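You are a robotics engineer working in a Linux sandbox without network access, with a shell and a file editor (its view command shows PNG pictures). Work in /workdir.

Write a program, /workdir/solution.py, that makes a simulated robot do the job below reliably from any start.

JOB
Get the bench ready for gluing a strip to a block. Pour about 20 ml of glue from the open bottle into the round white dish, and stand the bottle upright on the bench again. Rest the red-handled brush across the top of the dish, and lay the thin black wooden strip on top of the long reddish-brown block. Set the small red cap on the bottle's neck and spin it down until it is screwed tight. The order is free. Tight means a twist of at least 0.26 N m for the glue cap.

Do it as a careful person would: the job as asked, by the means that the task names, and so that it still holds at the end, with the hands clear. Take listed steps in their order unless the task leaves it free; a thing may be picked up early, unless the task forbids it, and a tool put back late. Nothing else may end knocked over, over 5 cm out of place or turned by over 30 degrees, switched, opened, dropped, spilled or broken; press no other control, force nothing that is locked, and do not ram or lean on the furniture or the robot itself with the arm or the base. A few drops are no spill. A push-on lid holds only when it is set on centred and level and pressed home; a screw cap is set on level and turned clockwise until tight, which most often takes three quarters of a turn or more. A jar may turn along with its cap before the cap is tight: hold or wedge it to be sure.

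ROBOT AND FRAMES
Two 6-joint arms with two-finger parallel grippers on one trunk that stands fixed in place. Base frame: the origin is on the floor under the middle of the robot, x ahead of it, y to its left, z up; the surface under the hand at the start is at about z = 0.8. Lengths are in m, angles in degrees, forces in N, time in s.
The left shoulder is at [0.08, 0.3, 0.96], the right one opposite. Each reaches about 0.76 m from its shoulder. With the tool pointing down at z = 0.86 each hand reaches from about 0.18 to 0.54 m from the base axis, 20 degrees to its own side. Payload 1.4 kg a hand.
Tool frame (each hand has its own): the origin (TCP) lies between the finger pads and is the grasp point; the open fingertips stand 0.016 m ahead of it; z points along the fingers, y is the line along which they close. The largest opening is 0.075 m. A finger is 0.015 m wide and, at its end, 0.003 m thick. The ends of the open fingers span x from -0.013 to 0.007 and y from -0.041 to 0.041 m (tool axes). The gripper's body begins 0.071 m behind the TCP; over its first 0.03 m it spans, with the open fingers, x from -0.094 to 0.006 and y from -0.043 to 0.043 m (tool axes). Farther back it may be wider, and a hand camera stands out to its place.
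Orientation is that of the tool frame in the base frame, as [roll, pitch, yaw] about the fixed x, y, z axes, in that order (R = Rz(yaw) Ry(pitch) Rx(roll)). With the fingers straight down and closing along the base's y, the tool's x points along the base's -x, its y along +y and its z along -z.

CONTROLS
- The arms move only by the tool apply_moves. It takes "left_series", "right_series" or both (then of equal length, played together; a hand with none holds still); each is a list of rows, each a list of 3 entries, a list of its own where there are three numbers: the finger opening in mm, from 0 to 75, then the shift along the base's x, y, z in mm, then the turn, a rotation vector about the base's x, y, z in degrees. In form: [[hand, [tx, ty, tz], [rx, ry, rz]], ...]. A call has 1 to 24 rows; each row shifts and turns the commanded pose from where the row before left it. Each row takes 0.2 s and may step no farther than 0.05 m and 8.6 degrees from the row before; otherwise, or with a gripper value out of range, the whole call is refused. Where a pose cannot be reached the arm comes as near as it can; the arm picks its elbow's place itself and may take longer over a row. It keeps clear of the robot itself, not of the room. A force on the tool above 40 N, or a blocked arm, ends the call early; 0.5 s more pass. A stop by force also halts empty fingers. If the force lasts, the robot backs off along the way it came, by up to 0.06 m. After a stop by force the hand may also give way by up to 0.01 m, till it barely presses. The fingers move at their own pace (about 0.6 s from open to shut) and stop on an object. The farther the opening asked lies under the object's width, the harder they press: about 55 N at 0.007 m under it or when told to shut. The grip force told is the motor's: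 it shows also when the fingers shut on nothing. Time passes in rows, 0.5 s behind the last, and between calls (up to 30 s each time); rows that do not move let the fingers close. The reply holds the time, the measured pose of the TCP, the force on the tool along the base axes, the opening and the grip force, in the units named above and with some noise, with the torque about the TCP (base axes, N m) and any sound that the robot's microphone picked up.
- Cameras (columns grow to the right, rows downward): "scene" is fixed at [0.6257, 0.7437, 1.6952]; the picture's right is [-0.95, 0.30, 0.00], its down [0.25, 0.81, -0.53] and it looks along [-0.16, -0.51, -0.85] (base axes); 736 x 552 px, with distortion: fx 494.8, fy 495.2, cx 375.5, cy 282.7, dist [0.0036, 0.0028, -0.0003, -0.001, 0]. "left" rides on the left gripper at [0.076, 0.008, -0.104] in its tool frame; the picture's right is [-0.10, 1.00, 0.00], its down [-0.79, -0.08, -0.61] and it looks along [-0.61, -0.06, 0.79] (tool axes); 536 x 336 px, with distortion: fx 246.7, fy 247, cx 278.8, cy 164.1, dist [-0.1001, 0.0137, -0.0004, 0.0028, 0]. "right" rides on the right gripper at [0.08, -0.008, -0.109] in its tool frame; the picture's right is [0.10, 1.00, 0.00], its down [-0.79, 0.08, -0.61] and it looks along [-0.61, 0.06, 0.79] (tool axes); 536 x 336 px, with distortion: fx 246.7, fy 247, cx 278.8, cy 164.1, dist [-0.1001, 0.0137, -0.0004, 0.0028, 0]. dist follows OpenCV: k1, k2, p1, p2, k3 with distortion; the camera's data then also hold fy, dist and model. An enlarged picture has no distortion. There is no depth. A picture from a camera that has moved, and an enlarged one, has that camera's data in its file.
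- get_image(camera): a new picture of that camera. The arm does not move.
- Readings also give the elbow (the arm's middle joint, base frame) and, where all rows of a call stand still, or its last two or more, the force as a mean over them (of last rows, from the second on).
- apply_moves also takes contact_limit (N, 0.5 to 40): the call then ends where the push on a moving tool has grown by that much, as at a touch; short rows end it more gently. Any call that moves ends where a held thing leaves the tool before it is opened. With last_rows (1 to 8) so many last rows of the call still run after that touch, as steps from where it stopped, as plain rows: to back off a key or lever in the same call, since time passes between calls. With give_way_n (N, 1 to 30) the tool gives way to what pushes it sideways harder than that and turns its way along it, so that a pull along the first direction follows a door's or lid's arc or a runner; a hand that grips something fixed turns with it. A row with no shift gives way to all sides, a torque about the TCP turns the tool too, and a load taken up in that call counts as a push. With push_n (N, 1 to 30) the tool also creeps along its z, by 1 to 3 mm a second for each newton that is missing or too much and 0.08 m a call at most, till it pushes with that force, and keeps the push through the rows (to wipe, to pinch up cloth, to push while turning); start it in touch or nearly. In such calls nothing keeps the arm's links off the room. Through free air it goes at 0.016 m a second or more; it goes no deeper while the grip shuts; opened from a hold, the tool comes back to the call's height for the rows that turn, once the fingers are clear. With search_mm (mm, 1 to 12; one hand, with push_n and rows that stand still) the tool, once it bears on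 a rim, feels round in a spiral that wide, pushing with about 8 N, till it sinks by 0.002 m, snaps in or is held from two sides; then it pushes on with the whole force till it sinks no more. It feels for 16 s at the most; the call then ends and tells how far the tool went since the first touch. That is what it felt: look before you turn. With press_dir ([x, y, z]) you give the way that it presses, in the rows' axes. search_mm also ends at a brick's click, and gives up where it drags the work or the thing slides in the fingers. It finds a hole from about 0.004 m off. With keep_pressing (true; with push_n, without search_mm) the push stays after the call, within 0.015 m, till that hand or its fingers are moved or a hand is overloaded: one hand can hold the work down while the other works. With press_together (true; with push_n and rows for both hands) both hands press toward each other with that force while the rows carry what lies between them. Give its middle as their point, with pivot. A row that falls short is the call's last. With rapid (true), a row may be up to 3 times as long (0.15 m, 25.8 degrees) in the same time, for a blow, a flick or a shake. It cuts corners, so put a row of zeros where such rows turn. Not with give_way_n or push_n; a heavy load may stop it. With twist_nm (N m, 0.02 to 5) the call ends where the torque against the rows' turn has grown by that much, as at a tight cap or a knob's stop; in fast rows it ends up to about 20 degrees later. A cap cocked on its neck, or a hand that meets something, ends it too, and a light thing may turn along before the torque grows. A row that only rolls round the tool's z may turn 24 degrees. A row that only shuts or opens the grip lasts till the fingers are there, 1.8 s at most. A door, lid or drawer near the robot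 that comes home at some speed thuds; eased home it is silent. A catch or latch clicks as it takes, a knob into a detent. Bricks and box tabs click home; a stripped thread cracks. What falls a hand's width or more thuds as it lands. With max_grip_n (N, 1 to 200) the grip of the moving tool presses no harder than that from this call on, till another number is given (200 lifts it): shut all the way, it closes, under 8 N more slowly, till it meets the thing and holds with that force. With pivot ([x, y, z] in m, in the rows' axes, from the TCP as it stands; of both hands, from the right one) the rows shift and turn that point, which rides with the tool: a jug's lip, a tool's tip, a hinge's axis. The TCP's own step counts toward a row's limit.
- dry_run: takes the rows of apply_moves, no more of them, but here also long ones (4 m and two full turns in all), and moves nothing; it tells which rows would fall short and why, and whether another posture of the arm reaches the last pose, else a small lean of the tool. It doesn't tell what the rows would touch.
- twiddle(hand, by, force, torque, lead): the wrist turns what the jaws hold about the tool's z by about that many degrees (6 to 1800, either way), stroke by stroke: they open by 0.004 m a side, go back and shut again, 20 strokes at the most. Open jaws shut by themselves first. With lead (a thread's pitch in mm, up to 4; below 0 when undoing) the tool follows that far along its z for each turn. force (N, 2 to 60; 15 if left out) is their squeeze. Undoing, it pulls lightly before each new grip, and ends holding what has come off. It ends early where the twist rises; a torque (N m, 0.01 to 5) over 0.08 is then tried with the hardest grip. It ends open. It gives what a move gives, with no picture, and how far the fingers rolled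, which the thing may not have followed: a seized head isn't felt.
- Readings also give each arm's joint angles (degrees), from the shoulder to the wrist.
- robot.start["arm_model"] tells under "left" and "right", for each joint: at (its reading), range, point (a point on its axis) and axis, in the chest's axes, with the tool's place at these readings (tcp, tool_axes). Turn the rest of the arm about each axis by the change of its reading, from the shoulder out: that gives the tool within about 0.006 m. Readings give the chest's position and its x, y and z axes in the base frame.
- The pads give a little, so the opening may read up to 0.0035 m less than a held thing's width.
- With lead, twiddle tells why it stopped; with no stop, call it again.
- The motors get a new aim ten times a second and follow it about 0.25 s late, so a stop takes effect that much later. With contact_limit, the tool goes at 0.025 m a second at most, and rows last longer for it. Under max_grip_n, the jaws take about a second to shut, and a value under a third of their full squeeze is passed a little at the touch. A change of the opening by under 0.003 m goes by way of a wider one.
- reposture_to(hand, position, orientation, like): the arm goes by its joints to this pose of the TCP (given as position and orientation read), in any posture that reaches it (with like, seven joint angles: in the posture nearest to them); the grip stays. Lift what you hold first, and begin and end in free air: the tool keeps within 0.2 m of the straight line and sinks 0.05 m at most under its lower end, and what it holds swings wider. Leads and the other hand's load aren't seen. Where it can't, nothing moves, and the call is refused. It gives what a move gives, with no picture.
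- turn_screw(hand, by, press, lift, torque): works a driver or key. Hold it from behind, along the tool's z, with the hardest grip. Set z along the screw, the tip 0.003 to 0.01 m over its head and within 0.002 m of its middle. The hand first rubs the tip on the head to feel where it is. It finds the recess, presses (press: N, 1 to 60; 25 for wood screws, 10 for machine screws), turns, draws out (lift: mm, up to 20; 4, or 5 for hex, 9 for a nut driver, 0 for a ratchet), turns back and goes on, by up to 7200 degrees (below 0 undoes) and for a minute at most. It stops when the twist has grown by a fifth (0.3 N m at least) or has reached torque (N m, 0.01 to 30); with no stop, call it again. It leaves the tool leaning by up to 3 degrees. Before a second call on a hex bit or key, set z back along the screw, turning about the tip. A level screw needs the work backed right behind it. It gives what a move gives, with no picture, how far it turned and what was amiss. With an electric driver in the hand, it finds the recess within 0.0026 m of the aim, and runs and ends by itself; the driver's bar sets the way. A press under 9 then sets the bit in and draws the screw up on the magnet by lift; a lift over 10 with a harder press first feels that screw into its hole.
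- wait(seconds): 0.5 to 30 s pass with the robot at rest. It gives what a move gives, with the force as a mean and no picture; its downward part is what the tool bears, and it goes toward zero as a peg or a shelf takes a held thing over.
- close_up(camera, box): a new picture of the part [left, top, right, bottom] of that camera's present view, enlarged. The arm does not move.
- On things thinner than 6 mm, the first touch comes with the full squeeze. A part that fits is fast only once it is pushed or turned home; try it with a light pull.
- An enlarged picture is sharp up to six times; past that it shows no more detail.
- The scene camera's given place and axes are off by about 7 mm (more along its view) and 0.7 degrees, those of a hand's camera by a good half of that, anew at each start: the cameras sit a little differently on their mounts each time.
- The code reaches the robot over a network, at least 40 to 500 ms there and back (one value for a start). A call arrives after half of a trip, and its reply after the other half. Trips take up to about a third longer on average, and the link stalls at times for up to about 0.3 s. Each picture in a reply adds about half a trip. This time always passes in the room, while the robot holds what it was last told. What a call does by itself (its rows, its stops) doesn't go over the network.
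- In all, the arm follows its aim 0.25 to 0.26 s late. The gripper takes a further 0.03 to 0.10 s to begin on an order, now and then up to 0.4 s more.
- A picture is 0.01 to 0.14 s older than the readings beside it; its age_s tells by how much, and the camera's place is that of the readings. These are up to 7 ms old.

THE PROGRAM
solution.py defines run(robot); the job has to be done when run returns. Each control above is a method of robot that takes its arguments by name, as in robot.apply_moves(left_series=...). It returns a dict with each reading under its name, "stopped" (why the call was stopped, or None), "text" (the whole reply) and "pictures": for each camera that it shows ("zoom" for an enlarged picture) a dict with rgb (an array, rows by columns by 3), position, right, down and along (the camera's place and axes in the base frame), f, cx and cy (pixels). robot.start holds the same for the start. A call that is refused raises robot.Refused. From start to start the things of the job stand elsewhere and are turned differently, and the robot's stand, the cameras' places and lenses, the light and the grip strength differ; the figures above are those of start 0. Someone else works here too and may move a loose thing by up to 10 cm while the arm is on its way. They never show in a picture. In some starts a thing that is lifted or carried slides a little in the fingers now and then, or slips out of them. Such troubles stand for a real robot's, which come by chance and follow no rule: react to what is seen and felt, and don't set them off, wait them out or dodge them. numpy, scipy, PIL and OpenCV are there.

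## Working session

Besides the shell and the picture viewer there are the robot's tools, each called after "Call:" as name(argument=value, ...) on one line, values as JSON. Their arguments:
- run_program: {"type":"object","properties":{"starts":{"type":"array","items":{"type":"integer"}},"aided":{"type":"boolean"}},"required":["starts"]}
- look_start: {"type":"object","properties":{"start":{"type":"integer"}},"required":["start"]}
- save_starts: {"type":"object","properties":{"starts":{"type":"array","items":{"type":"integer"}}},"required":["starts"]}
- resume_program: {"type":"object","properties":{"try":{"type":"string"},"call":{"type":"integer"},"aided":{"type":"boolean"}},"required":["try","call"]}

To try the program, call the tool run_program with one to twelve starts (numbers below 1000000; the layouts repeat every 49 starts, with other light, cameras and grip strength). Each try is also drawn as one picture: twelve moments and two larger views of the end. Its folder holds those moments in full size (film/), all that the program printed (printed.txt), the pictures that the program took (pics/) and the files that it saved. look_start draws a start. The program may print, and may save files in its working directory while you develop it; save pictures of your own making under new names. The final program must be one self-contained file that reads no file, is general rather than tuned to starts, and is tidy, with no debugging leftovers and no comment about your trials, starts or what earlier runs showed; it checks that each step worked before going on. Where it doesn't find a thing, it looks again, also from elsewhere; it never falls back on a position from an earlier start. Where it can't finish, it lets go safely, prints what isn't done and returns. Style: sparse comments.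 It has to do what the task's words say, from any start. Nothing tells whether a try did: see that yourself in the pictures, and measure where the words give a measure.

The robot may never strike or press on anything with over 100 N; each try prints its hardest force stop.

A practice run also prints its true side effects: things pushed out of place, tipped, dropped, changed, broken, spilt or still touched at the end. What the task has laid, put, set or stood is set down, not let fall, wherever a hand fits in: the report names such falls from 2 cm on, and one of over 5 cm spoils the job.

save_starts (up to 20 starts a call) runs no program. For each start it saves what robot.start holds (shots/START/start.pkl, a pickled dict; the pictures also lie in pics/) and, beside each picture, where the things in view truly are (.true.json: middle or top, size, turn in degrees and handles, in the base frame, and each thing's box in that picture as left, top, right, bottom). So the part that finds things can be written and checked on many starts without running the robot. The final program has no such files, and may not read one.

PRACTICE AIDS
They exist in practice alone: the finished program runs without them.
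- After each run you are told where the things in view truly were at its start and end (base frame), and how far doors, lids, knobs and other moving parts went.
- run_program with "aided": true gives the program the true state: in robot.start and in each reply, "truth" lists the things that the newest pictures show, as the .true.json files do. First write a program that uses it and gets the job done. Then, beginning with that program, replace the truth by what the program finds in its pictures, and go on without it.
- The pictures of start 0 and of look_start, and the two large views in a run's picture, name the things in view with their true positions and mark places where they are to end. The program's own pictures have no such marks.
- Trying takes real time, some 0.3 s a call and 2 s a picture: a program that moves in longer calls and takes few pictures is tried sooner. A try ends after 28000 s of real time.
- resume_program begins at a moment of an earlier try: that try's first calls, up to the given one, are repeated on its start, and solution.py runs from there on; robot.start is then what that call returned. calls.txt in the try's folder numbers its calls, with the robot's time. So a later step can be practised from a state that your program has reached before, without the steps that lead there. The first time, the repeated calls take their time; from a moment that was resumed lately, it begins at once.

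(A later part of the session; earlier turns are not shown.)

```bash
cd /workdir; cat src/h_job.py src/z_run.py
```

```text
# ---------------------------------------------------------------- the job

TILTS = np.array([50, 65, 78, 88, 100]) * DEG
WANTED, ENOUGH = 20, 18
STROKE = 60 * DEG
TIGHT = 0.42
TRIES = 6
WRENCH = pose(pointing(0, 65 * DEG), [0, 0, 0.014])


class Job:
    def __init__(self, rig, eyes):
        self.rig, self.eyes, self.hands = rig, eyes, Hands(rig, eyes)
        self.bottle, self.dish, self.block, self.brush, self.cap, self.strip, _ = rig.things.values()
        self.poured, self.tight = 0.0, False

    def strip_goals(self):
        along, angle, pitch = mesh([0, -0.02, 0.02, -0.04, 0.04], np.arange(-90, 90, 9) * DEG, np.array([0, -10, 10]) * DEG)
        poses = self.block.T @ standing(along, 0, angle, self.block.size[2] + 0.044 * abs(pitch)) @ pose(ry(pitch))
        return poses, 6 * abs(along) + 1.5 * abs(angle) + 1.5 * (abs(angle) > 20 * DEG) + 8 * abs(pitch)

    def brush_goals(self):
        angle, along, pitch = mesh(np.arange(0, 360, 8) * DEG, [0, -0.008, 0.008], np.array([0, -11, 11]) * DEG)
        poses = self.dish.T @ standing(0 * angle, 0, angle, 0.033 + 0.035 * abs(pitch)) @ pose(ry(pitch))
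        poses = poses @ standing(along, 0, 0, 0)
        return poses, ramp(self.hands.room(self.brush, poses, self.dish), 0.03, 0.008) + 40 * abs(along) + 8 * abs(pitch)

    def lay_strip(self):
        self.hands.lay(self.strip, self.block, self.strip_goals)

    def rest_brush(self):
        self.hands.lay(self.brush, self.dish, self.brush_goals)

    def tipped(self, azimuth, roll, tilt):
        """The bottle tilted toward an azimuth, with its lip over the middle of the dish."""
        R = rz(azimuth) @ ry(tilt)
        lip = self.dish.place + np.multiply.outer(0.074 + 0.06 * np.maximum(85 * DEG - tilt, 0), UP)
        return pose(R @ rz(roll), lip - R @ [0.011, 0, 0.114])

    def pourings(self, arm, hold):
        """The ways an arm can tip the bottle: azimuths and rolls, postures and costs, the best first."""
        ways = np.stack(mesh(np.arange(0, 360, 8) * DEG, np.arange(0, 360, 8) * DEG), 1)
        q = arm.posture(self.tipped(ways[:, :1], ways[:, 1:], TILTS) @ inv(hold))
        smooth = (slack(q).min(1) > 3 * DEG) & (abs(np.diff(q, axis=1)).max((1, 2)) < 35 * DEG)
        ways, q = ways[smooth], q[smooth]
        if not len(q):
            return ways, q, np.zeros(0)
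        floor, room = (a.reshape(len(q), -1).min(1) for a in self.rig.clearance(
            arm, q.reshape(-1, 6), 0.053, (self.bottle, hold), partner=mirrored(self.rig.other(arm).hand, PARK)))
        cost = ramp(slack(q).min(1), 16 * DEG, 2 * DEG) ** 2 + ramp(room, 0.02, 0.004) ** 2 + ramp(floor, 0.025, 0.007) ** 2
        if arm.held:
            cost += 2 * ramp(abs(q[:, 0, 5] - arm.q[5]), 80 * DEG, 130 * DEG)
        order = [k for k in np.argsort(cost) if floor[k] > 0.008 and room[k] > 0.005]
        return ways[order], q[order], cost[order]

    def in_sight(self, arm, hold, postures, lenses):
        """For each lens, the share of the dish's far wall that the pouring arm never covers."""
        centres, radii = arm.spheres(postures, 0.053)
        centres = np.concatenate([centres, carry(arm.tool(postures) @ hold, box([0], [0], [20, 45, 70, 100]))], 1).reshape(-1, 3)
        radii = np.tile(np.r_[radii, 0.027, 0.027, 0.027, 0.014], len(postures)) + 0.008
        away = self.dish.place - lenses
        angle = np.arctan2(away[:, 1], away[:, 0])[:, None] + np.linspace(-1.2, 1.2, 5)
        wall = self.dish.place + np.stack([0.03 * np.cos(angle), 0.03 * np.sin(angle), 0.02 + 0 * angle], -1)
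        rays, offsets = unit(lenses[:, None] - wall), centres - wall[:, :, None]
        along = np.maximum(np.einsum("lwi,lwci->lwc", rays, offsets), 0)
        return ((offsets ** 2).sum(-1) - along ** 2 > radii ** 2).all(-1).mean(1)

    def plan_pour(self, arm, hold):
        """The cost, the way to tip the bottle, the wrist's roll, and the posture in which the other hand watches."""
        watcher, best = self.rig.other(arm), (np.inf, None, 0, None)
        stands, strain = self.eyes.vantages(watcher, self.dish.place + 0.02 * UP, (0.24, 0.3, 0.38), (42, 52, 62))
        stands, strain = stands[np.argsort(strain)[:240]], np.sort(strain)[:240]
        lenses = (watcher.tool(stands) @ watcher.mount)[:, :3, 3]
        strain += 2 * np.linalg.norm(lenses - self.dish.place, axis=1) + 2 * abs(unit(lenses - self.dish.place)[:, 2] - 0.77)
        for way, q, cost in list(zip(*self.pourings(arm, hold)))[:50]:
            if cost + strain.min(initial=np.inf) < best[0] - 0.1:
                room = np.min([self.rig.clearance(watcher, stands, partner=posture)[1] for posture in q[::2]], 0)
                costs = cost + strain + np.where(room > 0.02, ramp(room, 0.05, 0.02), np.inf)
                costs += 4 * (1 - self.in_sight(arm, hold, q[2:], lenses))
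                best = min(best, (costs.min(), way, q[0, 5], stands[np.argmin(costs)]), key=lambda option: option[0])
        return best

    def check_grip(self, arm):
        self.hands.examine(arm)
        if gap(arm.hold, arm.first_hold)[0] > 0.012:
            raise Trouble("the bottle has slid in the fingers")

    def aim_bottle(self):
        """Bring the tilted bottle over the dish and the other hand's camera to bear on it; returns the arm and the way."""
        rig, eyes, hands, dish = self.rig, self.eyes, self.hands, self.dish
        eyes.hunt(dish)
        finish = np.full((2, len(grips(self.bottle))), np.inf)
        finish[:, 0], _, rolls, _ = zip(*(self.plan_pour(arm, inv(grips(self.bottle)[0])) for arm in hands.arms))
        arm = hands.fetch(self.bottle, finish, rolls)
        watcher = rig.other(arm)
        for _ in range(3):
            self.check_grip(arm)
            planned = dish.T
            cost, way, _, stand = self.plan_pour(arm, arm.hold)
            if cost == np.inf:
                raise Trouble("no way to pour with the dish in sight")
            rig.travel(arm, self.tipped(*way, TILTS[0]) @ inv(arm.hold), 0.45, rest=2)
            self.check_grip(arm)
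            rig.travel(watcher, stand, rest=2)
            if eyes.review([eyes.look(watcher)], dish) and gap(planned, dish.T)[0] < 0.012:
                return arm, way
            rig.park(watcher)
            if dish.lost:
                break
        raise Trouble("the dish is not under the bottle")

    def tip(self, arm, way, tilt, speed=0.4):
        path = arm.posture(self.tipped(*way, np.linspace(lean(self.bottle.T), tilt, 12)) @ inv(arm.hold))
        self.rig.play({arm: path}, speed, rest=1)

    def pour(self):
        """Tip the bottle by small steps while the glue is seen to rise, then stand it where it can be capped."""
        rig, eyes = self.rig, self.eyes
        arm, way = self.aim_bottle()
        watcher = rig.other(arm)
        view = eyes.look(watcher)

        def measure():
            self.poured = eyes.glue_in(self.dish, eyes.zoom(watcher, view, carry(self.dish.T, lathe((40, 0), (40, 35)))))
            return self.poured

        try:
            tilt = 72 * DEG
            for _ in range(4):
                if measure() > ENOUGH:
                    break
                self.tip(arm, way, 66 * DEG)
                self.check_grip(arm)
                gain = 0
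                while self.poured + 0.4 * gain < WANTED - 0.7 and tilt < 115 * DEG:
                    step = np.clip((WANTED - self.poured - gain) / 9, 0.3 * (gain < 1), 2.2 if self.poured < 0.2 else 1.2)
                    tilt, before = tilt + step * DEG, self.poured
                    self.tip(arm, way, tilt)
                    gain = max(measure() - before, 0)
                self.tip(arm, way, 68 * DEG, 0.8)
                rig.call("wait", seconds=1.5)
                tilt -= 0.5 * DEG
        finally:
            self.tip(arm, way, TILTS[0], 0.7)
        rig.park(watcher)
        stations = self.stations()
        self.hands.put(arm, lambda: stations)

    def setting_costs(self, bottles):
        """For each bottle, arm and grip, what it costs to set the cap on its neck."""
        tools = bottles[:, None, None] @ turns(self.bottle)[:, None] @ shifted(grips(self.cap), 0.11 * UP)
        costs = np.stack([self.hands.risk(arm, tools, self.cap, self.bottle).min(1) for arm in self.hands.arms], 1)
        return costs + 1.5 * (1 + grips(self.cap)[:, 2, 2])

    def tightening_costs(self, bottles):
        """For each bottle, holding arm and side to hold it from, what it costs to screw the cap down."""
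        bottles, costs = bottles[:, None] @ turns(self.bottle, 10), []
        for holder in self.hands.arms:
            holding = self.hands.risk(holder, bottles @ grips(self.bottle)[0], self.bottle, self.cap, alone=True)
            turning = self.hands.risk(self.rig.other(holder), bottles @ shifted(WRENCH, self.bottle.seat * UP),
                                      self.cap, self.bottle, alone=True)
            costs.append(holding + np.max([np.roll(turning, k, 1) for k in range(-3, 4)], 0))
        return np.stack(costs, 1)

    def stations(self):
        """Places to stand the bottle for capping, with their costs."""
        spots = self.hands.spots(self.bottle)
        costs = self.tightening_costs(spots).min((1, 2))
        spots, costs = spots[costs < np.inf], costs[costs < np.inf]
        if not len(spots):
            raise Trouble("no place where both hands reach the bottle")
        costs += 0.5 * ramp(self.hands.room(self.bottle, spots), 0.06, 0.02) + 0.5 * ramp(self.dish.distance(spots[:, :3, 3]), 0.11, 0.05)
        return spots, costs + self.setting_costs(spots).min((1, 2)) + np.linalg.norm(spots[:, :3, 3] - self.bottle.place, axis=1)

    def station_bottle(self):
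        """See that the bottle stands where it can be capped."""
        for _ in range(3):
            self.eyes.hunt(self.bottle)
            here = self.tightening_costs(self.bottle.T[None]).min()
            if self.cap.support is None:
                here += self.setting_costs(self.bottle.T[None]).min()
            if here < 1.2:
                return
            stations = self.stations()
            if here < stations[1].min() + 0.3:
                return
            if self.cap.support:
                self.cap.T = None
            self.hands.lay(self.bottle, None, lambda: stations)
            if self.cap.support:
                self.cap.T = shifted(self.bottle.T, self.bottle.seat * UP)
        raise Trouble("the bottle does not stay where both hands reach it")

    def set_cap(self):
        rig, hands, bottle, cap = self.rig, self.hands, self.bottle, self.cap
        self.station_bottle()
        arm = hands.fetch(cap, self.setting_costs(bottle.T[None])[0])
        R = hands.bring(arm, lambda: (shifted(bottle.T, bottle.size * UP)[None], np.zeros(1)), bottle)[:3, :3]

        def at(height):
            return pose(R, bottle.place + bottle.size * UP + aside + height * UP) @ inv(arm.hold)

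        for tries in range(12):
            ahead = unit(arm.T[:3, 0] * [1, 1, 0])
            aside = (ahead * [0, 0, 1, -1][tries % 4] + rig.random.normal(0, 0.3, 3) * [1, 1, 0] * (tries > 3)) * (0.0007 + 0.0001 * tries)
            rig.slide(arm, at(0.01), 0.2, rest=2)
            before = bottle.place
            if not hands.examine(arm, bottle) or np.linalg.norm(bottle.place - before) > 0.01:
                raise Trouble("the bottle is not under the cap")
            rig.slide(arm, at(0.005), 0.12, rest=1)
            rig.settle(arm, at(0.0015), 0.0006, 6)
            for height in (-0.002, -0.005, -0.008):
                rig.slide(arm, at(height), 0.12, rest=1, touching=True)
            if arm.T[2, 3] < at(-0.003)[2, 3]:
                hands.lower(arm, at(bottle.seat - bottle.size[2]))
                cap.support = bottle
                return hands.release(arm)
        raise Trouble("the cap does not go onto the neck")

    def hold_and_grip(self):
        rig, hands, bottle, cap = self.rig, self.hands, self.bottle, self.cap
        self.station_bottle()
        costs = self.tightening_costs(bottle.T[None])[0]
        k, turned = np.unravel_index(np.argmin(costs), costs.shape)
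        holder, side = hands.arms[k], turns(bottle, 10)[turned]
        turner = rig.other(holder)
        rig.park(turner)
        if not hands.grasp(holder, bottle, side @ grips(bottle)[0]):
            raise Trouble("the bottle has moved")
        cap.T = shifted(bottle.T, bottle.seat * UP) @ side
        start = cap.T @ pose(rz(STROKE / 2)) @ WRENCH
        rig.fingers(turner, 0.05)
        rig.travel(turner, drawn_back(start, 0.055), rest=2)
        for back in (0.03, 0):
            if not self.eyes.steer_by(turner, cap):
                cap.lost = True
                raise Trouble("the cap is not on the bottle")
            rig.slide(turner, drawn_back(start, back), 0.3, rest=2)
        return holder, turner

    def tighten(self):
        """Hold the bottle with one hand and turn the cap with the other, stroke by stroke."""
        rig, cap = self.rig, self.cap
        holder, turner = self.hold_and_grip()

        def swing(start, end, press):
            return turner.posture(shifted(cap.T, -press * UP) @ pose(rz(np.linspace(start, end, 16))) @ WRENCH)

        idle, twist = None, 0
        for _ in range(12):
            rig.settle(turner, cap.T @ pose(rz(STROKE / 2)) @ WRENCH, 0.001, 2)
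            rig.fingers(turner, 0, max_grip_n=40)
            if abs(turner.width - cap.size[0]) > 0.005:
                raise Trouble("the fingers did not close on the cap")
            angle = STROKE / 2
            while angle > -STROKE / 2 and twist < TIGHT:
                start, angle = angle, angle - (4 if twist > 0.1 else 10.1) * DEG
                rig.play({turner: swing(start, angle, 0.003)}, 0.4, rest=2, touching=True)
                felt = (turner.moment[2] - holder.moment[2]) / 2
                idle = np.clip(felt, -0.1, 0.15) if idle is None else idle
                twist = felt - idle
            rig.fingers(turner, 0.05)
            self.tight = twist >= TIGHT
            if self.tight:
                break
            rig.play({turner: swing(angle, STROKE / 2, 0)}, 0.8, rest=2)
            self.eyes.steer_by(turner, cap)
        rig.slide(turner, self.hands.clear_of(turner, turner.T, -turner.T[:3, 2], 0.06), 0.4)
        self.hands.release(holder)
        if not self.tight:
            raise Trouble("the cap turns without getting tight")

    def rests_on(self, thing, support, *within):
        """Whether a thing was last seen on its support, their middles that near along the longer one's axes."""
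        if not (thing.known and support.known and thing.support is support):
            return False
        longer, shorter = sorted((thing, support), key=lambda one: -one.size[0])
        return (abs(carry(inv(longer.T), shorter.place)[0, :2]) < within).all()

    def undone(self):
        """The steps still to do, in their order."""
        capped = self.rests_on(self.cap, self.bottle, 0.006, 0.006)
        self.tight &= capped or not (self.cap.known and self.bottle.known)
        steps = [("the strip is not on the block", self.lay_strip, self.rests_on(self.strip, self.block, 0.06, 0.015)),
                 ("the glue is not poured", self.pour, self.poured > ENOUGH - 1),
                 ("the cap is not on the bottle", self.set_cap, capped),
                 ("the cap is not tight", self.tighten, self.tight),
                 ("the brush is not across the dish", self.rest_brush, self.rests_on(self.brush, self.dish, 0.022, 0.016))]
        return [(lack, step) for lack, step, done in steps if not done]

    def clear_hands(self):
        """Let go of everything and park, the hands that carry nothing first."""
        for arm in sorted(self.hands.arms, key=lambda arm: bool(arm.held)):
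            for _ in range(3):
                try:
                    self.hands.let_go(arm)
                    break
                except (Trouble, self.rig.robot.Refused) as trouble:
                    print(f"while clearing the {arm.hand} hand: {trouble}")

    def find_all(self):
        """Look again for the job's things that have gone missing."""
        for thing in (self.bottle, self.dish, self.block, self.brush, self.cap, self.strip):
            if thing.T is not None:
                try:
                    self.eyes.hunt(thing)
                except (Trouble, self.rig.robot.Refused) as trouble:
                    print(trouble)
                    thing.T = thing.support = None

    def work(self):
        """Do the steps until a last look finds nothing left that can be done; returns what is lacking."""
        tries, looked = {}, False
        while True:
            self.find_all()
            steps = [step for _, step in self.undone()]
            if self.set_cap in steps:
                steps = [step for step in steps if step != self.tighten]
            if self.cap.support or self.brush.support:
                steps = [step for step in steps if step != self.pour]
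            steps = [step for step in steps if tries.get(step, 0) < TRIES]
            if not steps and looked:
                return [lack for lack, _ in self.undone()]
            looked = not steps
            if looked:
                self.clear_hands()
                self.eyes.review(self.eyes.tiles())
                continue
            self.hands.whim = 0.4 * tries.get(steps[0], 0)
            tries[steps[0]] = tries.get(steps[0], 0) + 1
            try:
                steps[0]()
            except (Trouble, self.rig.robot.Refused) as trouble:
                print(f"{steps[0].__name__}: {trouble}")
                self.clear_hands()
def run(robot):
    rig = Rig(robot)
    eyes = Eyes(rig)
    eyes.survey()
    for lack in Job(rig, eyes).work():
        print("NOT DONE:", lack)
```

```bash
cd /workdir; cat src/g_hands.py
```

```text
# ---------------------------------------------------------------- handling

# Width where it is held, opening on the way there, squeeze, and the tool's tilts.
HANDLING = {
    "bottle": (0.053, 0.075, 40, (-55, -35, -10, 15, 35, 50, 62)),
    "cap": (0.029, 0.055, 30, (0, -30, -15, 15, 30, 42, 50)),
    "brush": (0.024, 0.05, 40, (0, -30, -15, 15, 30, 42, 50)),
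    "strip": (0.02, 0.044, 30, (0, -30, -15, 15, 30, 42, 50)),
}
RELAY = 0.7


def grips(thing):
    """Poses of the tool in the thing's frame, one for each tilt."""
    tilt = np.array(HANDLING[thing.name][3]) * DEG
    R = pointing(0, tilt)
    if thing.name == "bottle":
        x, z = 0.002 * np.sign(tilt), np.interp(tilt / DEG, [-55, -35, 35, 62], [0.057, 0.062, 0.062, 0.064])
    elif thing.name == "cap":
        x, z = -0.003 * np.sin(tilt), np.where(tilt == 0, 0.023, 0.02)
    else:
        lowest = (R @ np.array([[0.007, -0.008], [0, 0], [0.016, 0.016]]))[:, 2].min(1)
        x, z = -0.012 * np.sin(tilt), (0.001 if thing.name == "strip" else 0.002) - lowest
    tools = pose(R, np.c_[x, 0 * x, z])
    if thing.name == "brush":
        tools = standing(np.array([0.006, 0.006]), 0, np.array([0, np.pi]), 0)[:, None] @ tools
    return tools.reshape(-1, 4, 4)


def turns(thing, step=15):
    """Turns about the upright axis that leave a thing the same."""
    return pose(rz(np.arange(0, 2 * np.pi - 0.01, thing.symmetry or step * DEG)))


def drawn_back(T, distance):
    return T @ pose(p=(0, 0, -distance))


class Hands:
    """Taking things up and setting them down, by way of other places on the bench where the reach demands it."""

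    def __init__(self, rig, eyes):
        self.rig, self.eyes, self.arms = rig, eyes, list(rig.arms.values())
        self.whim = 0.0

    def risk(self, arm, tools, thing, support=None, alone=False, opening=None):
        """A cost for each tool pose at which the thing is taken or left; infinite where that cannot be."""
        shape, tools = tools.shape[:-2], tools.reshape(-1, 4, 4)
        partner = False if alone else mirrored(self.rig.other(arm).hand, PARK)
        q, back, up = (arm.posture(T) for T in (tools, drawn_back(tools, 0.035), shifted(tools, 0.02 * UP)))
        spare = np.min([slack(q), slack(back) + 2 * DEG, slack(up) + 2 * DEG], 0)
        cost, reachable = np.full(len(q), np.inf), np.nonzero(spare > 2 * DEG)[0]
        for k in np.array_split(reachable, len(reachable) // 300 + 1) if len(reachable) else []:
            floor, room = np.min([self.rig.clearance(arm, postures[k], opening or HANDLING[thing.name][1], (None, None),
                                                     (thing, support), partner) for postures in (q, back)], 0)
            strain = ramp(spare[k], 16 * DEG, 2 * DEG) ** 2 + 1.5 * ramp(room, 0.025, 0.003) ** 2
            cost[k] = np.where((floor > 0.003) & (room > 0.003), strain + 0.1 * (1 + tools[k, 2, 2]), np.inf)
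        return (cost + self.whim * self.rig.random.random(len(cost))).reshape(shape)

    def room(self, thing, poses, support=None):
        """How far the thing would be from the other things at each pose."""
        skin = carry(poses, thing.skin[::len(thing.skin) // 60 + 1])
        return np.min([other.distance(skin.reshape(-1, 3)).reshape(len(poses), -1).min(1)
                       for other in self.rig.things.values() if other.T is not None and other not in (thing, support)], 0)

    def spots(self, thing):
        """Free places on the bench within both arms' workplace."""
        low, high, step = self.rig.low + 0.045, self.rig.high - 0.07, 0.035 if thing.round else 0.05
        poses = standing(*mesh(np.arange(max(low[0], 0.27), min(high[0], 0.62), step), np.arange(max(low[1], -0.32), 0.37, step),
                               [0] if thing.round else np.arange(0, thing.symmetry - 0.01, 30 * DEG)))
        on_bench = carry(poses, thing.skin)[..., 0].min(1) > self.rig.low[0] + 0.005
        return poses[on_bench & (self.room(thing, poses) > 0.025)]

    def plan(self, thing, finish, rolls=None):
        """The best first grip, given what it costs to finish with each arm and tilt, and the wrists' rolls for that.

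        Returns the arm, the grip, and the places with their costs at which to leave the thing for
        another grip (None if this grip can finish). The arm is None if no grip reaches the thing.
        """
        def tables(poses, step):
            tools = poses[:, None, None] @ turns(thing, step)[:, None] @ grips(thing)
            costs = np.array([self.risk(arm, tools, thing) for arm in self.arms])
            last = costs + finish[:, None, None]
            for k, roll in enumerate(rolls or []):
                last[k] += 2 * ramp(abs(self.arms[k].posture(tools)[..., 5] - roll), 70 * DEG, 130 * DEG)
            return costs, last

        def choice(costs):
            a, _, k, t = np.unravel_index(np.argmin(costs), costs.shape)
            return self.arms[a], turns(thing, 5)[k] @ grips(thing)[t]

        here, direct = tables(thing.T[None], 5)
        if direct.min() < RELAY + 0.1 + finish.min():
            return *choice(direct), None
        spots = self.spots(thing)
        spots = spots[np.linalg.norm(spots[:, :3, 3] - thing.place, axis=1) > (0.03 if thing.round else 0)]
        way = 0.3 * np.linalg.norm(spots[:, :3, 3] - thing.place, axis=1)
        costs, last = tables(spots, 15)
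        costs, lying = costs.min(2) + way[:, None], last.min((0, 2, 3))
        onward = (costs + lying[:, None]).min(1) + RELAY
        lying = np.minimum(lying, (costs + onward[:, None]).min((0, 2)))
        onward = (costs + lying[:, None]).min(1) + RELAY
        indirect = here + onward[:, None, None]
        if min(direct.min(), indirect.min()) == np.inf:
            if onward.min() < np.inf and not thing.round:
                return None, None, None
            raise Trouble(f"no way to take the {thing.name} where it is needed")
        if direct.min() <= indirect.min():
            return *choice(direct), None
        return *choice(indirect), (spots, lying + way)

    def fetch(self, thing, finish, rolls=None):
        """Take the thing up in a grip that can finish, after shifting it if need be; returns the arm."""
        for _ in range(8):
            self.eyes.hunt(thing)
            arm, grip, relay = self.plan(thing, finish, rolls)
            if arm is None:
                self.rake(thing)
                continue
            self.rig.park(self.rig.other(arm))
            if self.grasp(arm, thing, grip):
                self.lift(arm)
                if relay is None:
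                    return arm
                self.put(arm, lambda: relay)
        raise Trouble(f"the {thing.name} could not be brought within reach")

    def rake(self, thing):
        """Slide a flat thing that no grip reaches to a better place with the shut fingers."""
        rig, planned, options = self.rig, thing.T, []
        along, push = mesh(np.array([-0.38, -0.2, 0, 0.2, 0.38]) * thing.size[0], [-0.08, -0.05, -0.03, 0.03, 0.05, 0.08])
        gyration = thing.size[0] ** 2 / 12
        moved = np.linspace(0.25, 1, 4)[:, None] * push * gyration / (gyration + along ** 2)
        passed = thing.T @ standing(0, moved, moved * along / gyration, 0)
        free = (self.room(thing, passed.reshape(-1, 4, 4)).reshape(4, -1) > 0.006).all(0)
        free &= (passed[-1, :, :2, 3] > rig.low + 0.04).all(1)
        tools = passed[-1, :, None, None] @ turns(thing)[:, None] @ grips(thing)
        after = np.min([self.risk(arm, tools, thing).min((1, 2)) for arm in self.arms], 0)
        azimuth, tilt, roll = mesh(np.arange(0, 360, 15) * DEG, np.array([0, 25, 40, 48, 55]) * DEG, np.arange(-60, 61, 30) * DEG)
        R = pointing(azimuth, tilt) @ rz(roll)
        tips = R @ box([-7, 7], [-4, 4], [16]).T
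        shut = pose(R, 0.002 * UP - tips[np.arange(len(R)), :, np.argmin(tips[:, 2], 1)])
        behind = -np.sign(push) * (thing.size[1] / 2 + thing.size[2] + 0.004)
        starts, ends = (shifted(shut, carry(thing.T, np.c_[along, y, 0 * y])[:, None])
                        for y in (behind, push - np.sign(push) * thing.size[1] / 2))
        for arm in self.arms:
            distance = np.linalg.norm(passed[-1, :, :3, 3] - arm_base(arm.hand), axis=1)
            costs = self.risk(arm, starts, None, opening=0.002) + self.risk(arm, ends, thing, opening=0.002) + 0.2 * abs(roll)
            costs += np.where(free, np.minimum(after, 30 * distance) + 3 * abs(push), np.inf)[:, None]
            k = np.unravel_index(np.argmin(costs), costs.shape)
            options.append((costs[k], arm, starts[k], ends[k], passed[-1, k[0]]))
        cost, arm, start, end, result = min(options, key=lambda option: option[0])
        if cost == np.inf:
            raise Trouble(f"the {thing.name} is out of reach")
        rig.park(rig.other(arm))
        rig.fingers(arm, 0.002)
        rig.travel(arm, self.clear_of(arm, start, UP, 0.04), rest=2)
        if self.eyes.review([self.eyes.look(arm)], thing) and gap(planned, thing.T)[0] < 0.01:
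            rig.slide(arm, start, 0.25, rest=1)
            rig.settle(arm, start, tries=2)
            rig.slide(arm, end, 0.2, touching=True)
            thing.T, thing.lost = result, True
            rig.slide(arm, self.clear_of(arm, arm.T, UP, 0.07), 0.4, rest=2)
            self.eyes.seek(thing, [self.eyes.look(arm), self.eyes.around(thing)], 0.12)

    def clear_of(self, arm, T, way, distance):
        """A reachable pose about that far from T and roughly that way, with the same axes."""
        inward = unit((arm_base(arm.hand) - T[:3, 3]) * [1, 1, 0])
        ways = unit(np.array([way, way + 0.4 * inward, way + UP, way + inward, way - 0.4 * inward, way + 2 * inward]))
        poses = shifted(T, (np.array([1, 0.75, 0.5, 0.3])[:, None, None] * distance * ways).reshape(-1, 3))
        q = arm.posture(poses)
        room = self.rig.clearance(arm, q)[1]
        good = (slack(q) > 2 * DEG) & (room > min(0.012, room.max() - 0.001))
        return poses[np.argmax(good)]

    def grasp(self, arm, thing, grip):
        """Close the fingers on the thing; False if it turns out to be elsewhere."""
        rig, eyes, planned = self.rig, self.eyes, thing.T
        width, opening, squeeze, _ = HANDLING[thing.name]
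        rig.fingers(arm, opening)
        T = thing.T @ grip
        rig.travel(arm, self.clear_of(arm, T, unit(UP - T[:3, 2]), 0.1), rest=2)
        for back in (0.06 if thing.name == "bottle" else 0.035, 0.02, 0):
            if not eyes.review([eyes.look(arm)], thing):
                thing.lost = True
            moved, turned = gap(planned, thing.T)
            if thing.lost or moved > 0.012 or turned > 8 * DEG:
                rig.slide(arm, self.clear_of(arm, arm.T, -arm.T[:3, 2], 0.04))
                return False
            T = drawn_back(thing.T @ grip, back)
            if back > 0.03:
                rig.travel(arm, self.clear_of(arm, thing.T @ grip, -T[:3, 2], back), 0.6, rest=2)
            else:
                rig.slide(arm, T, 0.35, rest=2 if back else 1)
        rig.settle(arm, T, 0.0012, 3)
        rig.fingers(arm, 0, max_grip_n=squeeze)
        if not width - 0.006 < arm.width < width + 0.003:
            thing.lost = True
            self.release(arm, opening)
            raise Trouble(f"the fingers did not close on the {thing.name}")
        view = eyes.look(arm)
        thing.T = shifted(thing.T, arm.T[:3, 1] * [1, 1, 0] * -carry(inv(arm.T) @ thing.T, grip[:3, 3])[0, 1])
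        eyes.review([view], thing)
        arm.held, arm.hold, arm.empty_sag, thing.support = thing, inv(arm.T) @ thing.T, arm.sag, None
        arm.first_hold = arm.hold
        arm.hold_bias = inv(arm.hold) @ eyes.in_hand(arm, view, arm.hold)[0]
        return True

    def examine(self, arm, focus=None):
        """Check the grip and the things around; True if the focus is in sight."""
        view = self.eyes.look(arm)
        if arm.width < HANDLING[arm.held.name][0] - 0.007:
            raise Trouble(f"the {arm.held.name} has slipped out")
        seen, edged = self.eyes.in_hand(arm, view, arm.hold @ arm.hold_bias)
        if edged > 0.45:
            arm.hold = seen @ inv(arm.hold_bias)
            arm.follow()
        return self.eyes.review([view], focus)

    def lift(self, arm):
        T = self.clear_of(arm, arm.T, UP, 0.03)
        self.rig.slide(arm, T, 0.25, rest=1)
        self.rig.settle(arm, T, 0.005, 2)
        self.examine(arm)

    def bring(self, arm, goals, support=None):
        """Carry the held thing to just above the best of goals(), which gives poses and their costs; returns that."""
        rig, thing = self.rig, arm.held
        for _ in range(4):
            poses, costs = goals()
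            poses, costs = poses[np.argsort(costs)[:400]], np.sort(costs)[:400]
            costs = costs + np.where(self.room(thing, poses, support) > 0.008, 0, np.inf)
            poses = poses[:, None] @ turns(thing, 10)
            tools = poses @ inv(arm.hold)
            swing = abs(arm.posture(tools) - arm.q).max(-1)
            costs = costs[:, None] + self.risk(arm, tools, thing, support) + 0.1 * swing
            costs += 2 * ramp(swing, 100 * DEG, 140 * DEG) * (thing.name == "bottle")
            if costs.min() == np.inf:
                raise Trouble(f"no place within reach for the {thing.name}")
            goal = poses[np.unravel_index(np.argmin(costs), costs.shape)]
            before = support and support.T
            rig.travel(arm, self.clear_of(arm, goal @ inv(arm.hold), UP, 0.025), 0.45 if thing.name == "bottle" else 0.7, rest=2)
            if not self.examine(arm, support) and support:
                self.eyes.review([self.eyes.around(support)], support)
            if support and support.lost:
                raise Trouble(f"the {support.name} is gone")
            if support:
                if gap(before, support.T)[0] > 0.015 or gap(before, support.T)[1] > 10 * DEG:
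                    continue
                goal = support.T @ inv(before) @ goal
            if self.room(thing, goal[None], support)[0] > 0.004 and slack(arm.posture(goal @ inv(arm.hold))) > 0:
                return goal
        raise Trouble(f"the {thing.name} could not be set down")

    def put(self, arm, goals, support=None):
        """Set the held thing down and let go."""
        self.lower(arm, self.bring(arm, goals, support) @ inv(arm.hold))
        arm.held.support = support
        self.release(arm)

    def lower(self, arm, T):
        """Come down to a pose, and on until the load rests."""
        above = shifted(T, 0.006 * UP)
        self.rig.slide(arm, above, 0.25, rest=1)
        self.rig.settle(arm, above, 0.002, 2)
        for depth in (0.003, 0.006, 0.01, 0.014):
            height = arm.T[2, 3]
            self.rig.slide(arm, shifted(T, -depth * UP), 0.12, rest=1, touching=True)
            if arm.T[2, 3] > T[2, 3] - depth + 0.0025 or height - arm.T[2, 3] < 0.0008:
                break

    def release(self, arm, opening=None):
        """Open the fingers and draw back."""
        thing, T = arm.held, arm.T
        if thing:
            arm.sag, opening = arm.empty_sag, HANDLING[thing.name][1]
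            self.rig.slide(arm, shifted(T, (0.002 if thing.support else -0.0005) * UP), 0.3, touching=True)
            thing.T = standing(*thing.place[:2], heading(thing.T), thing.level)
        arm.held = None
        self.rig.fingers(arm, opening)
        self.rig.slide(arm, self.clear_of(arm, T, -T[:3, 2], 0.06 if opening > 0.07 else 0.045), 0.35, rest=2)
        self.eyes.review([self.eyes.look(arm)], thing)

    def lay(self, thing, support, goals):
        """Move a thing onto a support, to one of goals()."""
        if support:
            self.eyes.hunt(support)
        poses, costs = goals()
        costs = costs + np.where(self.room(thing, poses, support) > 0.008, 0, np.inf)
        tools = poses[:, None, None] @ turns(thing)[:, None] @ grips(thing)
        finish = np.array([(self.risk(arm, tools, thing, support).min(1) + costs[:, None]).min(0) for arm in self.arms])
        self.put(self.fetch(thing, finish), goals, support)

    def let_go(self, arm):
        """Set down whatever the hand still holds, and take it out of the way."""
        thing = arm.held
        if thing and arm.width < HANDLING[thing.name][0] - 0.007:
            arm.held, arm.sag, thing.lost = None, arm.empty_sag, True
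            thing.T = standing(*thing.place[:2], heading(thing.T))
        if arm.held and thing.place[2] > BENCH + 0.004:
            spots = self.spots(thing)
            self.put(arm, lambda: (spots, 3 * np.linalg.norm(spots[:, :3, 3] - thing.place, axis=1)))
        elif arm.held:
            self.release(arm)
        elif arm.opening == 0:
            self.release(arm, 0.05)
        self.rig.park(arm)
```

```bash
cd /workdir; cat src/f_eyes.py
```

```text
# ---------------------------------------------------------------- seeing

FINGER_ENDS = np.array([TIP * [1, side, 1] + [0, side * 0.0375, 0] for side in (-1, 1)])


class Eyes:
    """The cameras: their calibration, and keeping track of where the things are."""

    def __init__(self, rig):
        self.rig, self.map = rig, BenchMap()
        picture = rig.robot.start["pictures"]["scene"]
        self.overview = View(picture, camera_pose(picture))
        self.scene_error, self.calibrated = np.eye(4), False
        self.axes = {}

    def mask(self, view, own=None, alone=False):
        """Hide what the arms cover."""
        hidden = np.zeros(view.shape, np.uint8)
        pad = 0.004 if self.calibrated else 0.03
        for arm in [own] if alone else self.rig.arms.values():
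            parts = gripper_parts(arm.width)
            if arm is own:
                tool = view.T @ inv(arm.mount)
                hidden |= grow(fill(view.shape, [view.project(carry(tool, part)) for part in parts]), 1.5 * view.f[0] / 250)
                continue
            parts = [part for part in (carry(arm.T, part) for part in parts) if view.depth(part).min() > 0.02]
            hidden |= grow(fill(view.shape, [view.project(part) for part in parts]),
                           min(pad * view.scale(arm.T[:3, 3]), 0.03 * view.f[0]))
            for centre, radius in zip(*arm.spheres()):
                uv = view.project(centre)
                if radius and view.depth(centre) > 0.05 and abs(uv).max() < 3000:
                    cv2.circle(hidden, tuple(int(x) for x in uv), int((radius + pad) * view.scale(centre)), 1, -1)
        view.hidden = hidden > 0
        return view

    def scene(self, box=None):
        """A picture from the fixed camera, or an enlarged part of it."""
        if box is None:
            picture = self.rig.robot.get_image(camera="scene")["pictures"]["scene"]
        else:
            picture = self.rig.robot.close_up(camera="scene", box=[int(x) for x in box])["pictures"]["zoom"]
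        return self.mask(View(picture, self.scene_error @ camera_pose(picture), self.overview.cork))

    def look(self, arm):
        """A picture from the hand; the cork in it tells where the hand really is."""
        picture = self.rig.robot.get_image(camera=arm.hand)["pictures"][arm.hand]
        view = self.mask(View(picture, arm.T @ arm.mount), arm)
        self.axes[arm.hand] = camera_pose(picture)[:3, :3]
        if self.calibrated:
            clear = self.screened(view)
            if self.map.locate(clear, 8) or self.map.locate(clear, 24):
                drift = arm.drift @ inv(arm.T) @ clear.T @ inv(arm.mount)
                distance, angle = gap(drift, np.eye(4))
                if distance < 0.012 and angle < 3 * DEG:
                    arm.drift, view.T, view.located = drift, clear.T, True
                    arm.follow()
                    self.map.add(clear, 0.3)
        return view

    def steer_by(self, arm, thing):
        """Correct the hand's pose by a thing just ahead of it whose place is known; False if it is not seen."""
        view = self.mask(self.look(arm), arm, alone=True)
        T, edged = thing.refine([view], lambda x: shifted(thing.T, x), [0.004] * 3, (0.009, 0.004, 0.002, 0.001))
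        if edged > 0.3:
            arm.drift = arm.drift @ inv(arm.T) @ shifted(arm.T, thing.place - T[:3, 3])
        return edged > 0.3

    def zoom(self, arm, view, points):
        """An enlarged picture around some points from the hand that took the view."""
        picture = self.rig.robot.close_up(camera=arm.hand, box=view.frame(points))["pictures"]["zoom"]
        T = arm.T @ arm.mount @ pose(self.axes[arm.hand].T @ camera_pose(picture)[:3, :3])
        return self.mask(View(picture, T, view.cork), arm)

    def around(self, thing, reach=130):
        """An enlarged picture of a thing's surroundings from the fixed camera."""
        return self.scene(self.overview.frame(thing.place + box([-reach, reach], [-reach, reach], [0, 60])))

    def tiles(self):
        """Enlarged pictures from the fixed camera that together cover the arms' workplace."""
        x, y = mesh(np.linspace(0.25, 0.78, 24), np.linspace(-0.52, 0.6, 48))
        uv = self.overview.project(np.c_[x, y, np.full(len(x), BENCH)])
        uv = uv[self.overview.inside(uv)]
        size = np.array(self.overview.shape[::-1])
        step = size / np.clip(1150 / self.overview.scale(np.array([0.5, 0, BENCH])), 2, 3.6)
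        views = []
        while len(uv) > 15:
            corners = np.clip(uv[::3, None] - step * [[0, 0], [0, 1], [1, 0], [1, 1]], 0, size - step).reshape(-1, 2)
            covered = (abs(uv - (corners + step / 2)[:, None]) <= step / 2 + 0.1).all(-1)
            best = np.argmax(covered @ (1 + np.linalg.norm(uv - uv.mean(0), axis=1) ** 3))
            views.append(self.scene(np.r_[corners[best], corners[best] + step]))
            uv = uv[~covered[best]]
        return views

    def calibrate(self, shots):
        """Fit the fixed camera's error, the arms' errors and the hand cameras' mounts to the cork seen."""
        arms, scene, start = list(self.rig.arms.values()), self.overview.T, self.rig.robot.start
        mounts, tips = [arm.mount for arm in arms], []
        for arm in arms:
            lens = View(start["pictures"][arm.hand], arm.mount)
            found = find_fingertips([view for owner, _, view, _ in shots if owner is arm], lens.project(FINGER_ENDS))
            tips.append(None if found is None else lens.rays(found)[:, :2])
        per_arm = np.r_[np.array([0.5, 0.35, 0.5, 2, 2, 2.5]) * DEG, 0.003, 0.003, 0.007, [0.5 * DEG] * 3, [0.002] * 3]
        spread = np.r_[0.007, 0.007, 0.014, [0.6 * DEG] * 3, per_arm, per_arm, [0.13 * DEG] * 6 * len(shots)]
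        homes = [read_joints(start, arm.hand) for arm in arms]

        def errors_of(x, k):
            """Joint offsets, the shift that leaves the first reading nearly true, and the camera's mount."""
            own, hand = x[6 + 15 * k:][:15], arms[k].hand
            return own[:6], own[12:] + (fk(hand, homes[k]) - fk(hand, homes[k] + own[:6]))[:3, 3], mounts[k] @ nudge(own[6:12])

        def cameras(x):
            known = [errors_of(x, k) for k in range(2)]
            for (arm, reading, _, _), play in zip(shots, x[36:].reshape(-1, 6)):
                offset, base, mount = known[arms.index(arm)]
                yield shifted(fk(arm.hand, reading + offset + play), base) @ mount

        def misfit(x):
            errors, fixed = [np.zeros(1)], scene @ nudge(x[:6])
            for T, (_, _, _, found) in zip(cameras(x), shots):
                if found:
                    rays, points = (a[::len(a) // 25 + 1] for a in found)
                    there = on_plane(fixed, (points - scene[:3, 3]) @ scene[:3, :3])
                    errors.append((on_plane(T, rays) - there)[:, :2].ravel() / 0.0003)
            for k, seen in enumerate(tips):
                if seen is not None:
                    local = carry(inv(errors_of(x, k)[2]), FINGER_ENDS)
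                    errors.append((local[:, :2] / local[:, 2:] - seen).ravel() / 0.0015)
            return np.concatenate(errors)

        x = solve(misfit, spread)
        self.overview.T = scene @ nudge(x[:6])
        self.scene_error, self.calibrated = self.overview.T @ inv(scene), True
        for T, (_, _, view, _) in zip(cameras(x), shots):
            view.T = T
        for k, arm in enumerate(arms):
            arm.offset, arm.base, arm.mount = errors_of(x, k)

    def survey(self):
        """Map the bench, learn the errors of the cameras and the arms, and find the things."""
        rig, arms = self.rig, list(self.rig.arms.values())
        lifts = {arm: arm.line(arm.T, shifted(arm.T, 0.1 * UP)) for arm in arms}
        rig.play({arm: np.vstack([lift, joint_path(lift[-1], mirrored(arm.hand, PARK))]) for arm, lift in lifts.items()})
        tiles = self.tiles()
        for view in tiles:
            self.map.add(view, 2.0)
        shots = []
        for q in SURVEY:
            rig.play({arm: joint_path(arm.q, mirrored(arm.hand, q)) for arm in arms}, rest=2)
            for arm in arms:
                view = self.look(arm)
                shots.append((arm, arm.reading, view, self.map.locate(view, 60)))
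        self.calibrate(shots)
        self.map = BenchMap()
        for view in tiles:
            view.T = self.scene_error @ view.T
            self.map.add(view, 2.0)
        for pair in zip(shots[::2], shots[1::2]):
            for arm, reading, _, _ in pair:
                arm.reading = reading
            for arm, _, view, _ in pair:
                self.mask(view, arm)
        views = sorted((view for _, _, view, _ in shots), key=lambda view: not view.located)
        for view in views:
            if not view.located:
                self.map.locate(view, 8)
            self.map.add(view, 0.45)
        self.outline_bench(tiles + views)
        for thing in rig.things.values():
            self.seek(thing, tiles + views)
        return tiles + views

    def outline_bench(self, views):
        """The corners of the stretch of cork that the views show."""
        x, y = np.arange(0.1, 1.05, 0.005), np.arange(-0.85, 0.95, 0.005)
        points = np.stack([*np.meshgrid(x, y, indexing="ij"), np.full((len(x), len(y)), BENCH)], -1)
        cork, seen = np.zeros(points.shape[:2]), np.zeros(points.shape[:2])
        for view in views:
            uv, away = view.project(points), unit(points - view.T[:3, 3])
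            weight = view.shows(uv) * (away @ view.T[:3, 2] > 0.5) * away[..., 2] ** 2
            cork, seen = cork + weight * sample(view.colour("cork"), uv), seen + weight
        vote = np.where(seen > 0.05, np.where(cork > 0.5 * seen, 1.0, -1.0), 0)
        spans = [np.s_[40:120], np.s_[110:250]]
        for axis in (0, 1, 0, 1):
            total = np.r_[0, np.cumsum(np.moveaxis(vote, axis, 0)[:, spans[1 - axis]].sum(1) - 0.5)]
            gain = np.triu(total[None] - total[:, None])
            spans[axis] = slice(*np.unravel_index(np.argmax(gain), gain.shape))
        self.rig.low = np.array([x[spans[0].start], y[spans[1].start]])
        self.rig.high = np.array([x[spans[0].stop - 1], y[spans[1].stop - 1]])

    def screened(self, view, thing=None):
        """The view without the things that could cover this one or be mistaken for it."""
        covers, larger = [np.zeros(view.shape, bool)], True
        for other in self.rig.things.values():
            larger &= other is not thing
            if other.known and other is not thing and (thing is None or other is not thing.support):
                if larger or other.place[2] > BENCH + 0.01:
                    covers.append(other.silhouette(view))
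        return view.without(grow(np.any(covers, 0), 2))

    def ground(self, view, support=None):
        """Where the view shows what may lie around a thing: cork, its support, or the drop at the front."""
        height, width = view.shape
        v, u = mesh(np.arange(0, height, 4) + 1.5, np.arange(0, width, 4) + 1.5)
        beyond = on_plane(view.T, view.rays(np.c_[u, v]))[:, 0] < self.rig.low[0] + 0.012
        beyond = cv2.resize(0.85 * beyond.reshape(-(-height // 4), -1).astype(np.float32), (width, height))
        return np.max([view.colour("cork"), beyond] + ([view.colour(support.parts[0][0])] if support else []), 0)

    def seek(self, thing, views, within=None):
        """Find a thing on its support or else on the bench, if need be within some way of its last place."""
        low, high = self.rig.low + (-0.004 if thing.name == "strip" else 0.015), self.rig.high - [0.025, 0]
        if within and thing.T is not None:
            low, high = np.maximum(low, thing.place[:2] - within), np.minimum(high, thing.place[:2] + within)
        support = thing.support
        if support:
            reach = support.size[0] / 2
            if self.search(thing, views, support.place[:2] - reach, support.place[:2] + reach):
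                return True
        thing.support = None
        if self.search(thing, views, low, high):
            return True
        thing.support = support
        return False

    def search(self, thing, views, low, high):
        """Find a thing between two corners, checked in all the views that show that place."""
        views = [self.screened(view, thing) for view in views]
        grounds = [self.ground(view, thing.support) for view in views]
        hits = [hit for view, ground in zip(views, grounds) if (hit := thing.find(view, low, high, thing.level, ground))]
        tried, best = [], (0.38 if thing.name == "felt" else 0.45, None)
        for T, merit in sorted(hits, key=lambda hit: -hit[1]):
            if len(tried) < 4 and all(gap(T, other)[0] > 0.008 for other in tried):
                tried.append(T)
                showing = [k for k, view in enumerate(views) if thing.score(view, T[None])[1][0] > 0.45]
                if len(showing) > 1:
                    T, edged = thing.fit_flat([views[k] for k in showing], T, (0.004, 0.002, 0.001))
                    fit = np.mean([thing.score(views[k], T[None], grounds[k])[0] for k in showing])
                    merit = edged * np.sqrt(fit) * len(showing) ** 0.15
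                if merit > best[0] and (T[:2, 3] > low - 0.004).all() and (T[:2, 3] < high + 0.01).all():
                    best = merit, T
        if best[1] is not None:
            thing.T, thing.lost = best[1], False
        return best[1] is not None

    def confirm(self, thing, views):
        """Refit a thing where it is thought to be: its pose and how outline, colours and cover agree, or None."""
        views = [self.screened(view, thing) for view in views if 0.03 < view.depth(thing.place) < view.f[0] / 400]
        views = [view for view in views if thing.score(view, thing.T[None])[1][0] > 0.4]
        if not views:
            return None
        T, edged = thing.fit_flat(views, thing.T, spread=0.005)
        return T, edged, *np.mean([(thing.score(view, T[None])[0][0], thing.bare(view, T)) for view in views], 0)

    def review(self, views, focus=None):
        """Check the things in sight and look for those that have left their place; True if the focus is seen."""
        seen, held = False, [arm.held for arm in self.rig.arms.values()]
        for thing in self.rig.things.values():
            if thing.T is None or thing in held:
                continue
            steep = [view for view in views if thing is focus or unit(view.T[:3, 3] - thing.place)[2] > 0.4]
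            found = self.confirm(thing, steep)
            if found is None:
                continue
            T, edged, fit, bare = found
            thing.lost = bare > (0.55 if thing.name in ("felt", "bottle") else 0.2) or edged + fit < 0.6
            if thing.lost:
                self.seek(thing, views + [self.around(thing)], 0.16)
            elif edged > 0.45 and (thing is focus or edged > 0.6 and gap(thing.T, T)[0] > 0.008):
                thing.T = T
            seen |= thing is focus and not thing.lost
        return seen

    def vantages(self, arm, point, distances, steepness):
        """Postures whose camera faces a point, and what each costs."""
        azimuth, down, roll, distance = mesh(np.arange(0, 360, 12) * DEG, np.array(steepness) * DEG, np.arange(-120, 121, 20) * DEG, distances)
        R = pointing(azimuth, np.pi / 2 - down)
        q = arm.posture(pose(R @ rz(roll + np.pi / 2) @ rx(-10 * DEG), point - distance[:, None] * R[:, :, 2]) @ inv(arm.mount))
        q = q[slack(q) > 5 * DEG]
        if not len(q):
            return q, np.zeros(0)
        floor, room = self.rig.clearance(arm, q, partner=mirrored(self.rig.other(arm).hand, PARK))
        cost = ramp(slack(q), 25 * DEG, 0) ** 2 + ramp(floor, 0.12, 0.02) ** 2 + ramp(room, 0.05, 0.01) ** 2 + 0.1 * abs(q - arm.q).max(1)
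        free = (floor > 0.04) & (room > 0.02)
        return q[free], cost[free]

    def hunt(self, thing):
        """Look for a missing thing from the fixed camera, then from above its last place, then from everywhere."""
        rig = self.rig
        if thing.known:
            return
        for arm in rig.arms.values():
            rig.park(arm)
        views = self.tiles()
        self.review(views)
        if thing.known or self.seek(thing, views, 0.25):
            return
        stops = [(arm, mirrored(arm.hand, q)) for arm in rig.arms.values() for q in SURVEY]
        for arm in rig.arms.values() if thing.T is not None else []:
            q, cost = self.vantages(arm, thing.place, [0.3], (50, 65, 80))
            stops = [(arm, q[k]) for k in np.argsort(cost)[:1]] + stops
        for arm, q in stops:
            rig.park(rig.other(arm))
            rig.travel(arm, q, rest=2)
            views = [self.look(arm)]
            self.review(views)
            if thing.known or self.seek(thing, views + [self.scene()]):
                return
        raise Trouble(f"the {thing.name} is not to be seen")

    def glue_in(self, dish, view):
        """Millilitres in the dish, from how far the glue reaches along its floor and up its far wall."""
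        view = self.screened(view, dish)
        T, edged = dish.fit_flat([view], dish.T, (0.005, 0.002, 0.001))
        along = np.arange(-25, 26, 0.2)
        radius, height = 29 + np.minimum(along, 0) + 0.04 * np.maximum(along - 8, -8), 7 + np.maximum(along, 0)
        away = T[:3, 3] - view.T[:3, 3]
        angle = np.arctan2(away[1], away[0]) + np.linspace(-75, 75, 51)[:, None] * DEG
        uv = view.project(T[:3, 3] + np.stack([radius * np.cos(angle), radius * np.sin(angle), height + 0 * angle], -1) / 1000)
        yellow = sample(view.tone[..., 1], uv)[view.shows(uv).all(1)]
        if edged < 0.5 or len(yellow) < 8:
            raise Trouble("the dish is not in sight")
        yellow -= np.median(yellow[:, along > 19])
        border = 0.53 * max(np.median(yellow[:, along < -3]), 0.16)
        reach = np.median(along[np.argmax(np.cumsum(yellow - border, 1), 1)])
        return np.interp(reach, [-25, -16, -10, -5, 2, 7.6, 25], [0, 0.4, 2.5, 5, 8.5, 13, 59])

    def in_hand(self, arm, view, guess):
        """Where the held thing appears in the tool's frame, and how well its outline was seen."""
        thing, T = arm.held, arm.T

        def fit(start, reaches):
            fitted, edged = thing.refine([view], lambda x: T @ nudge(x) @ start,
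                                         np.array([0.005, 0.001, 0.005, 0.02, 0.15, 0.02]), reaches)
            return inv(T) @ fitted, edged

        best = fit(guess, (0.0015, 0.001))
        if best[1] < 0.8:
            slides = np.arange(0, min(thing.size[2], 0.035), 0.008)
            moved = max((fit(guess @ pose(p=-slid * UP), (0.006, 0.003, 0.002, 0.001)) for slid in slides), key=lambda found: found[1])
            best = moved if moved[1] > best[1] + 0.12 else best
        return best
```

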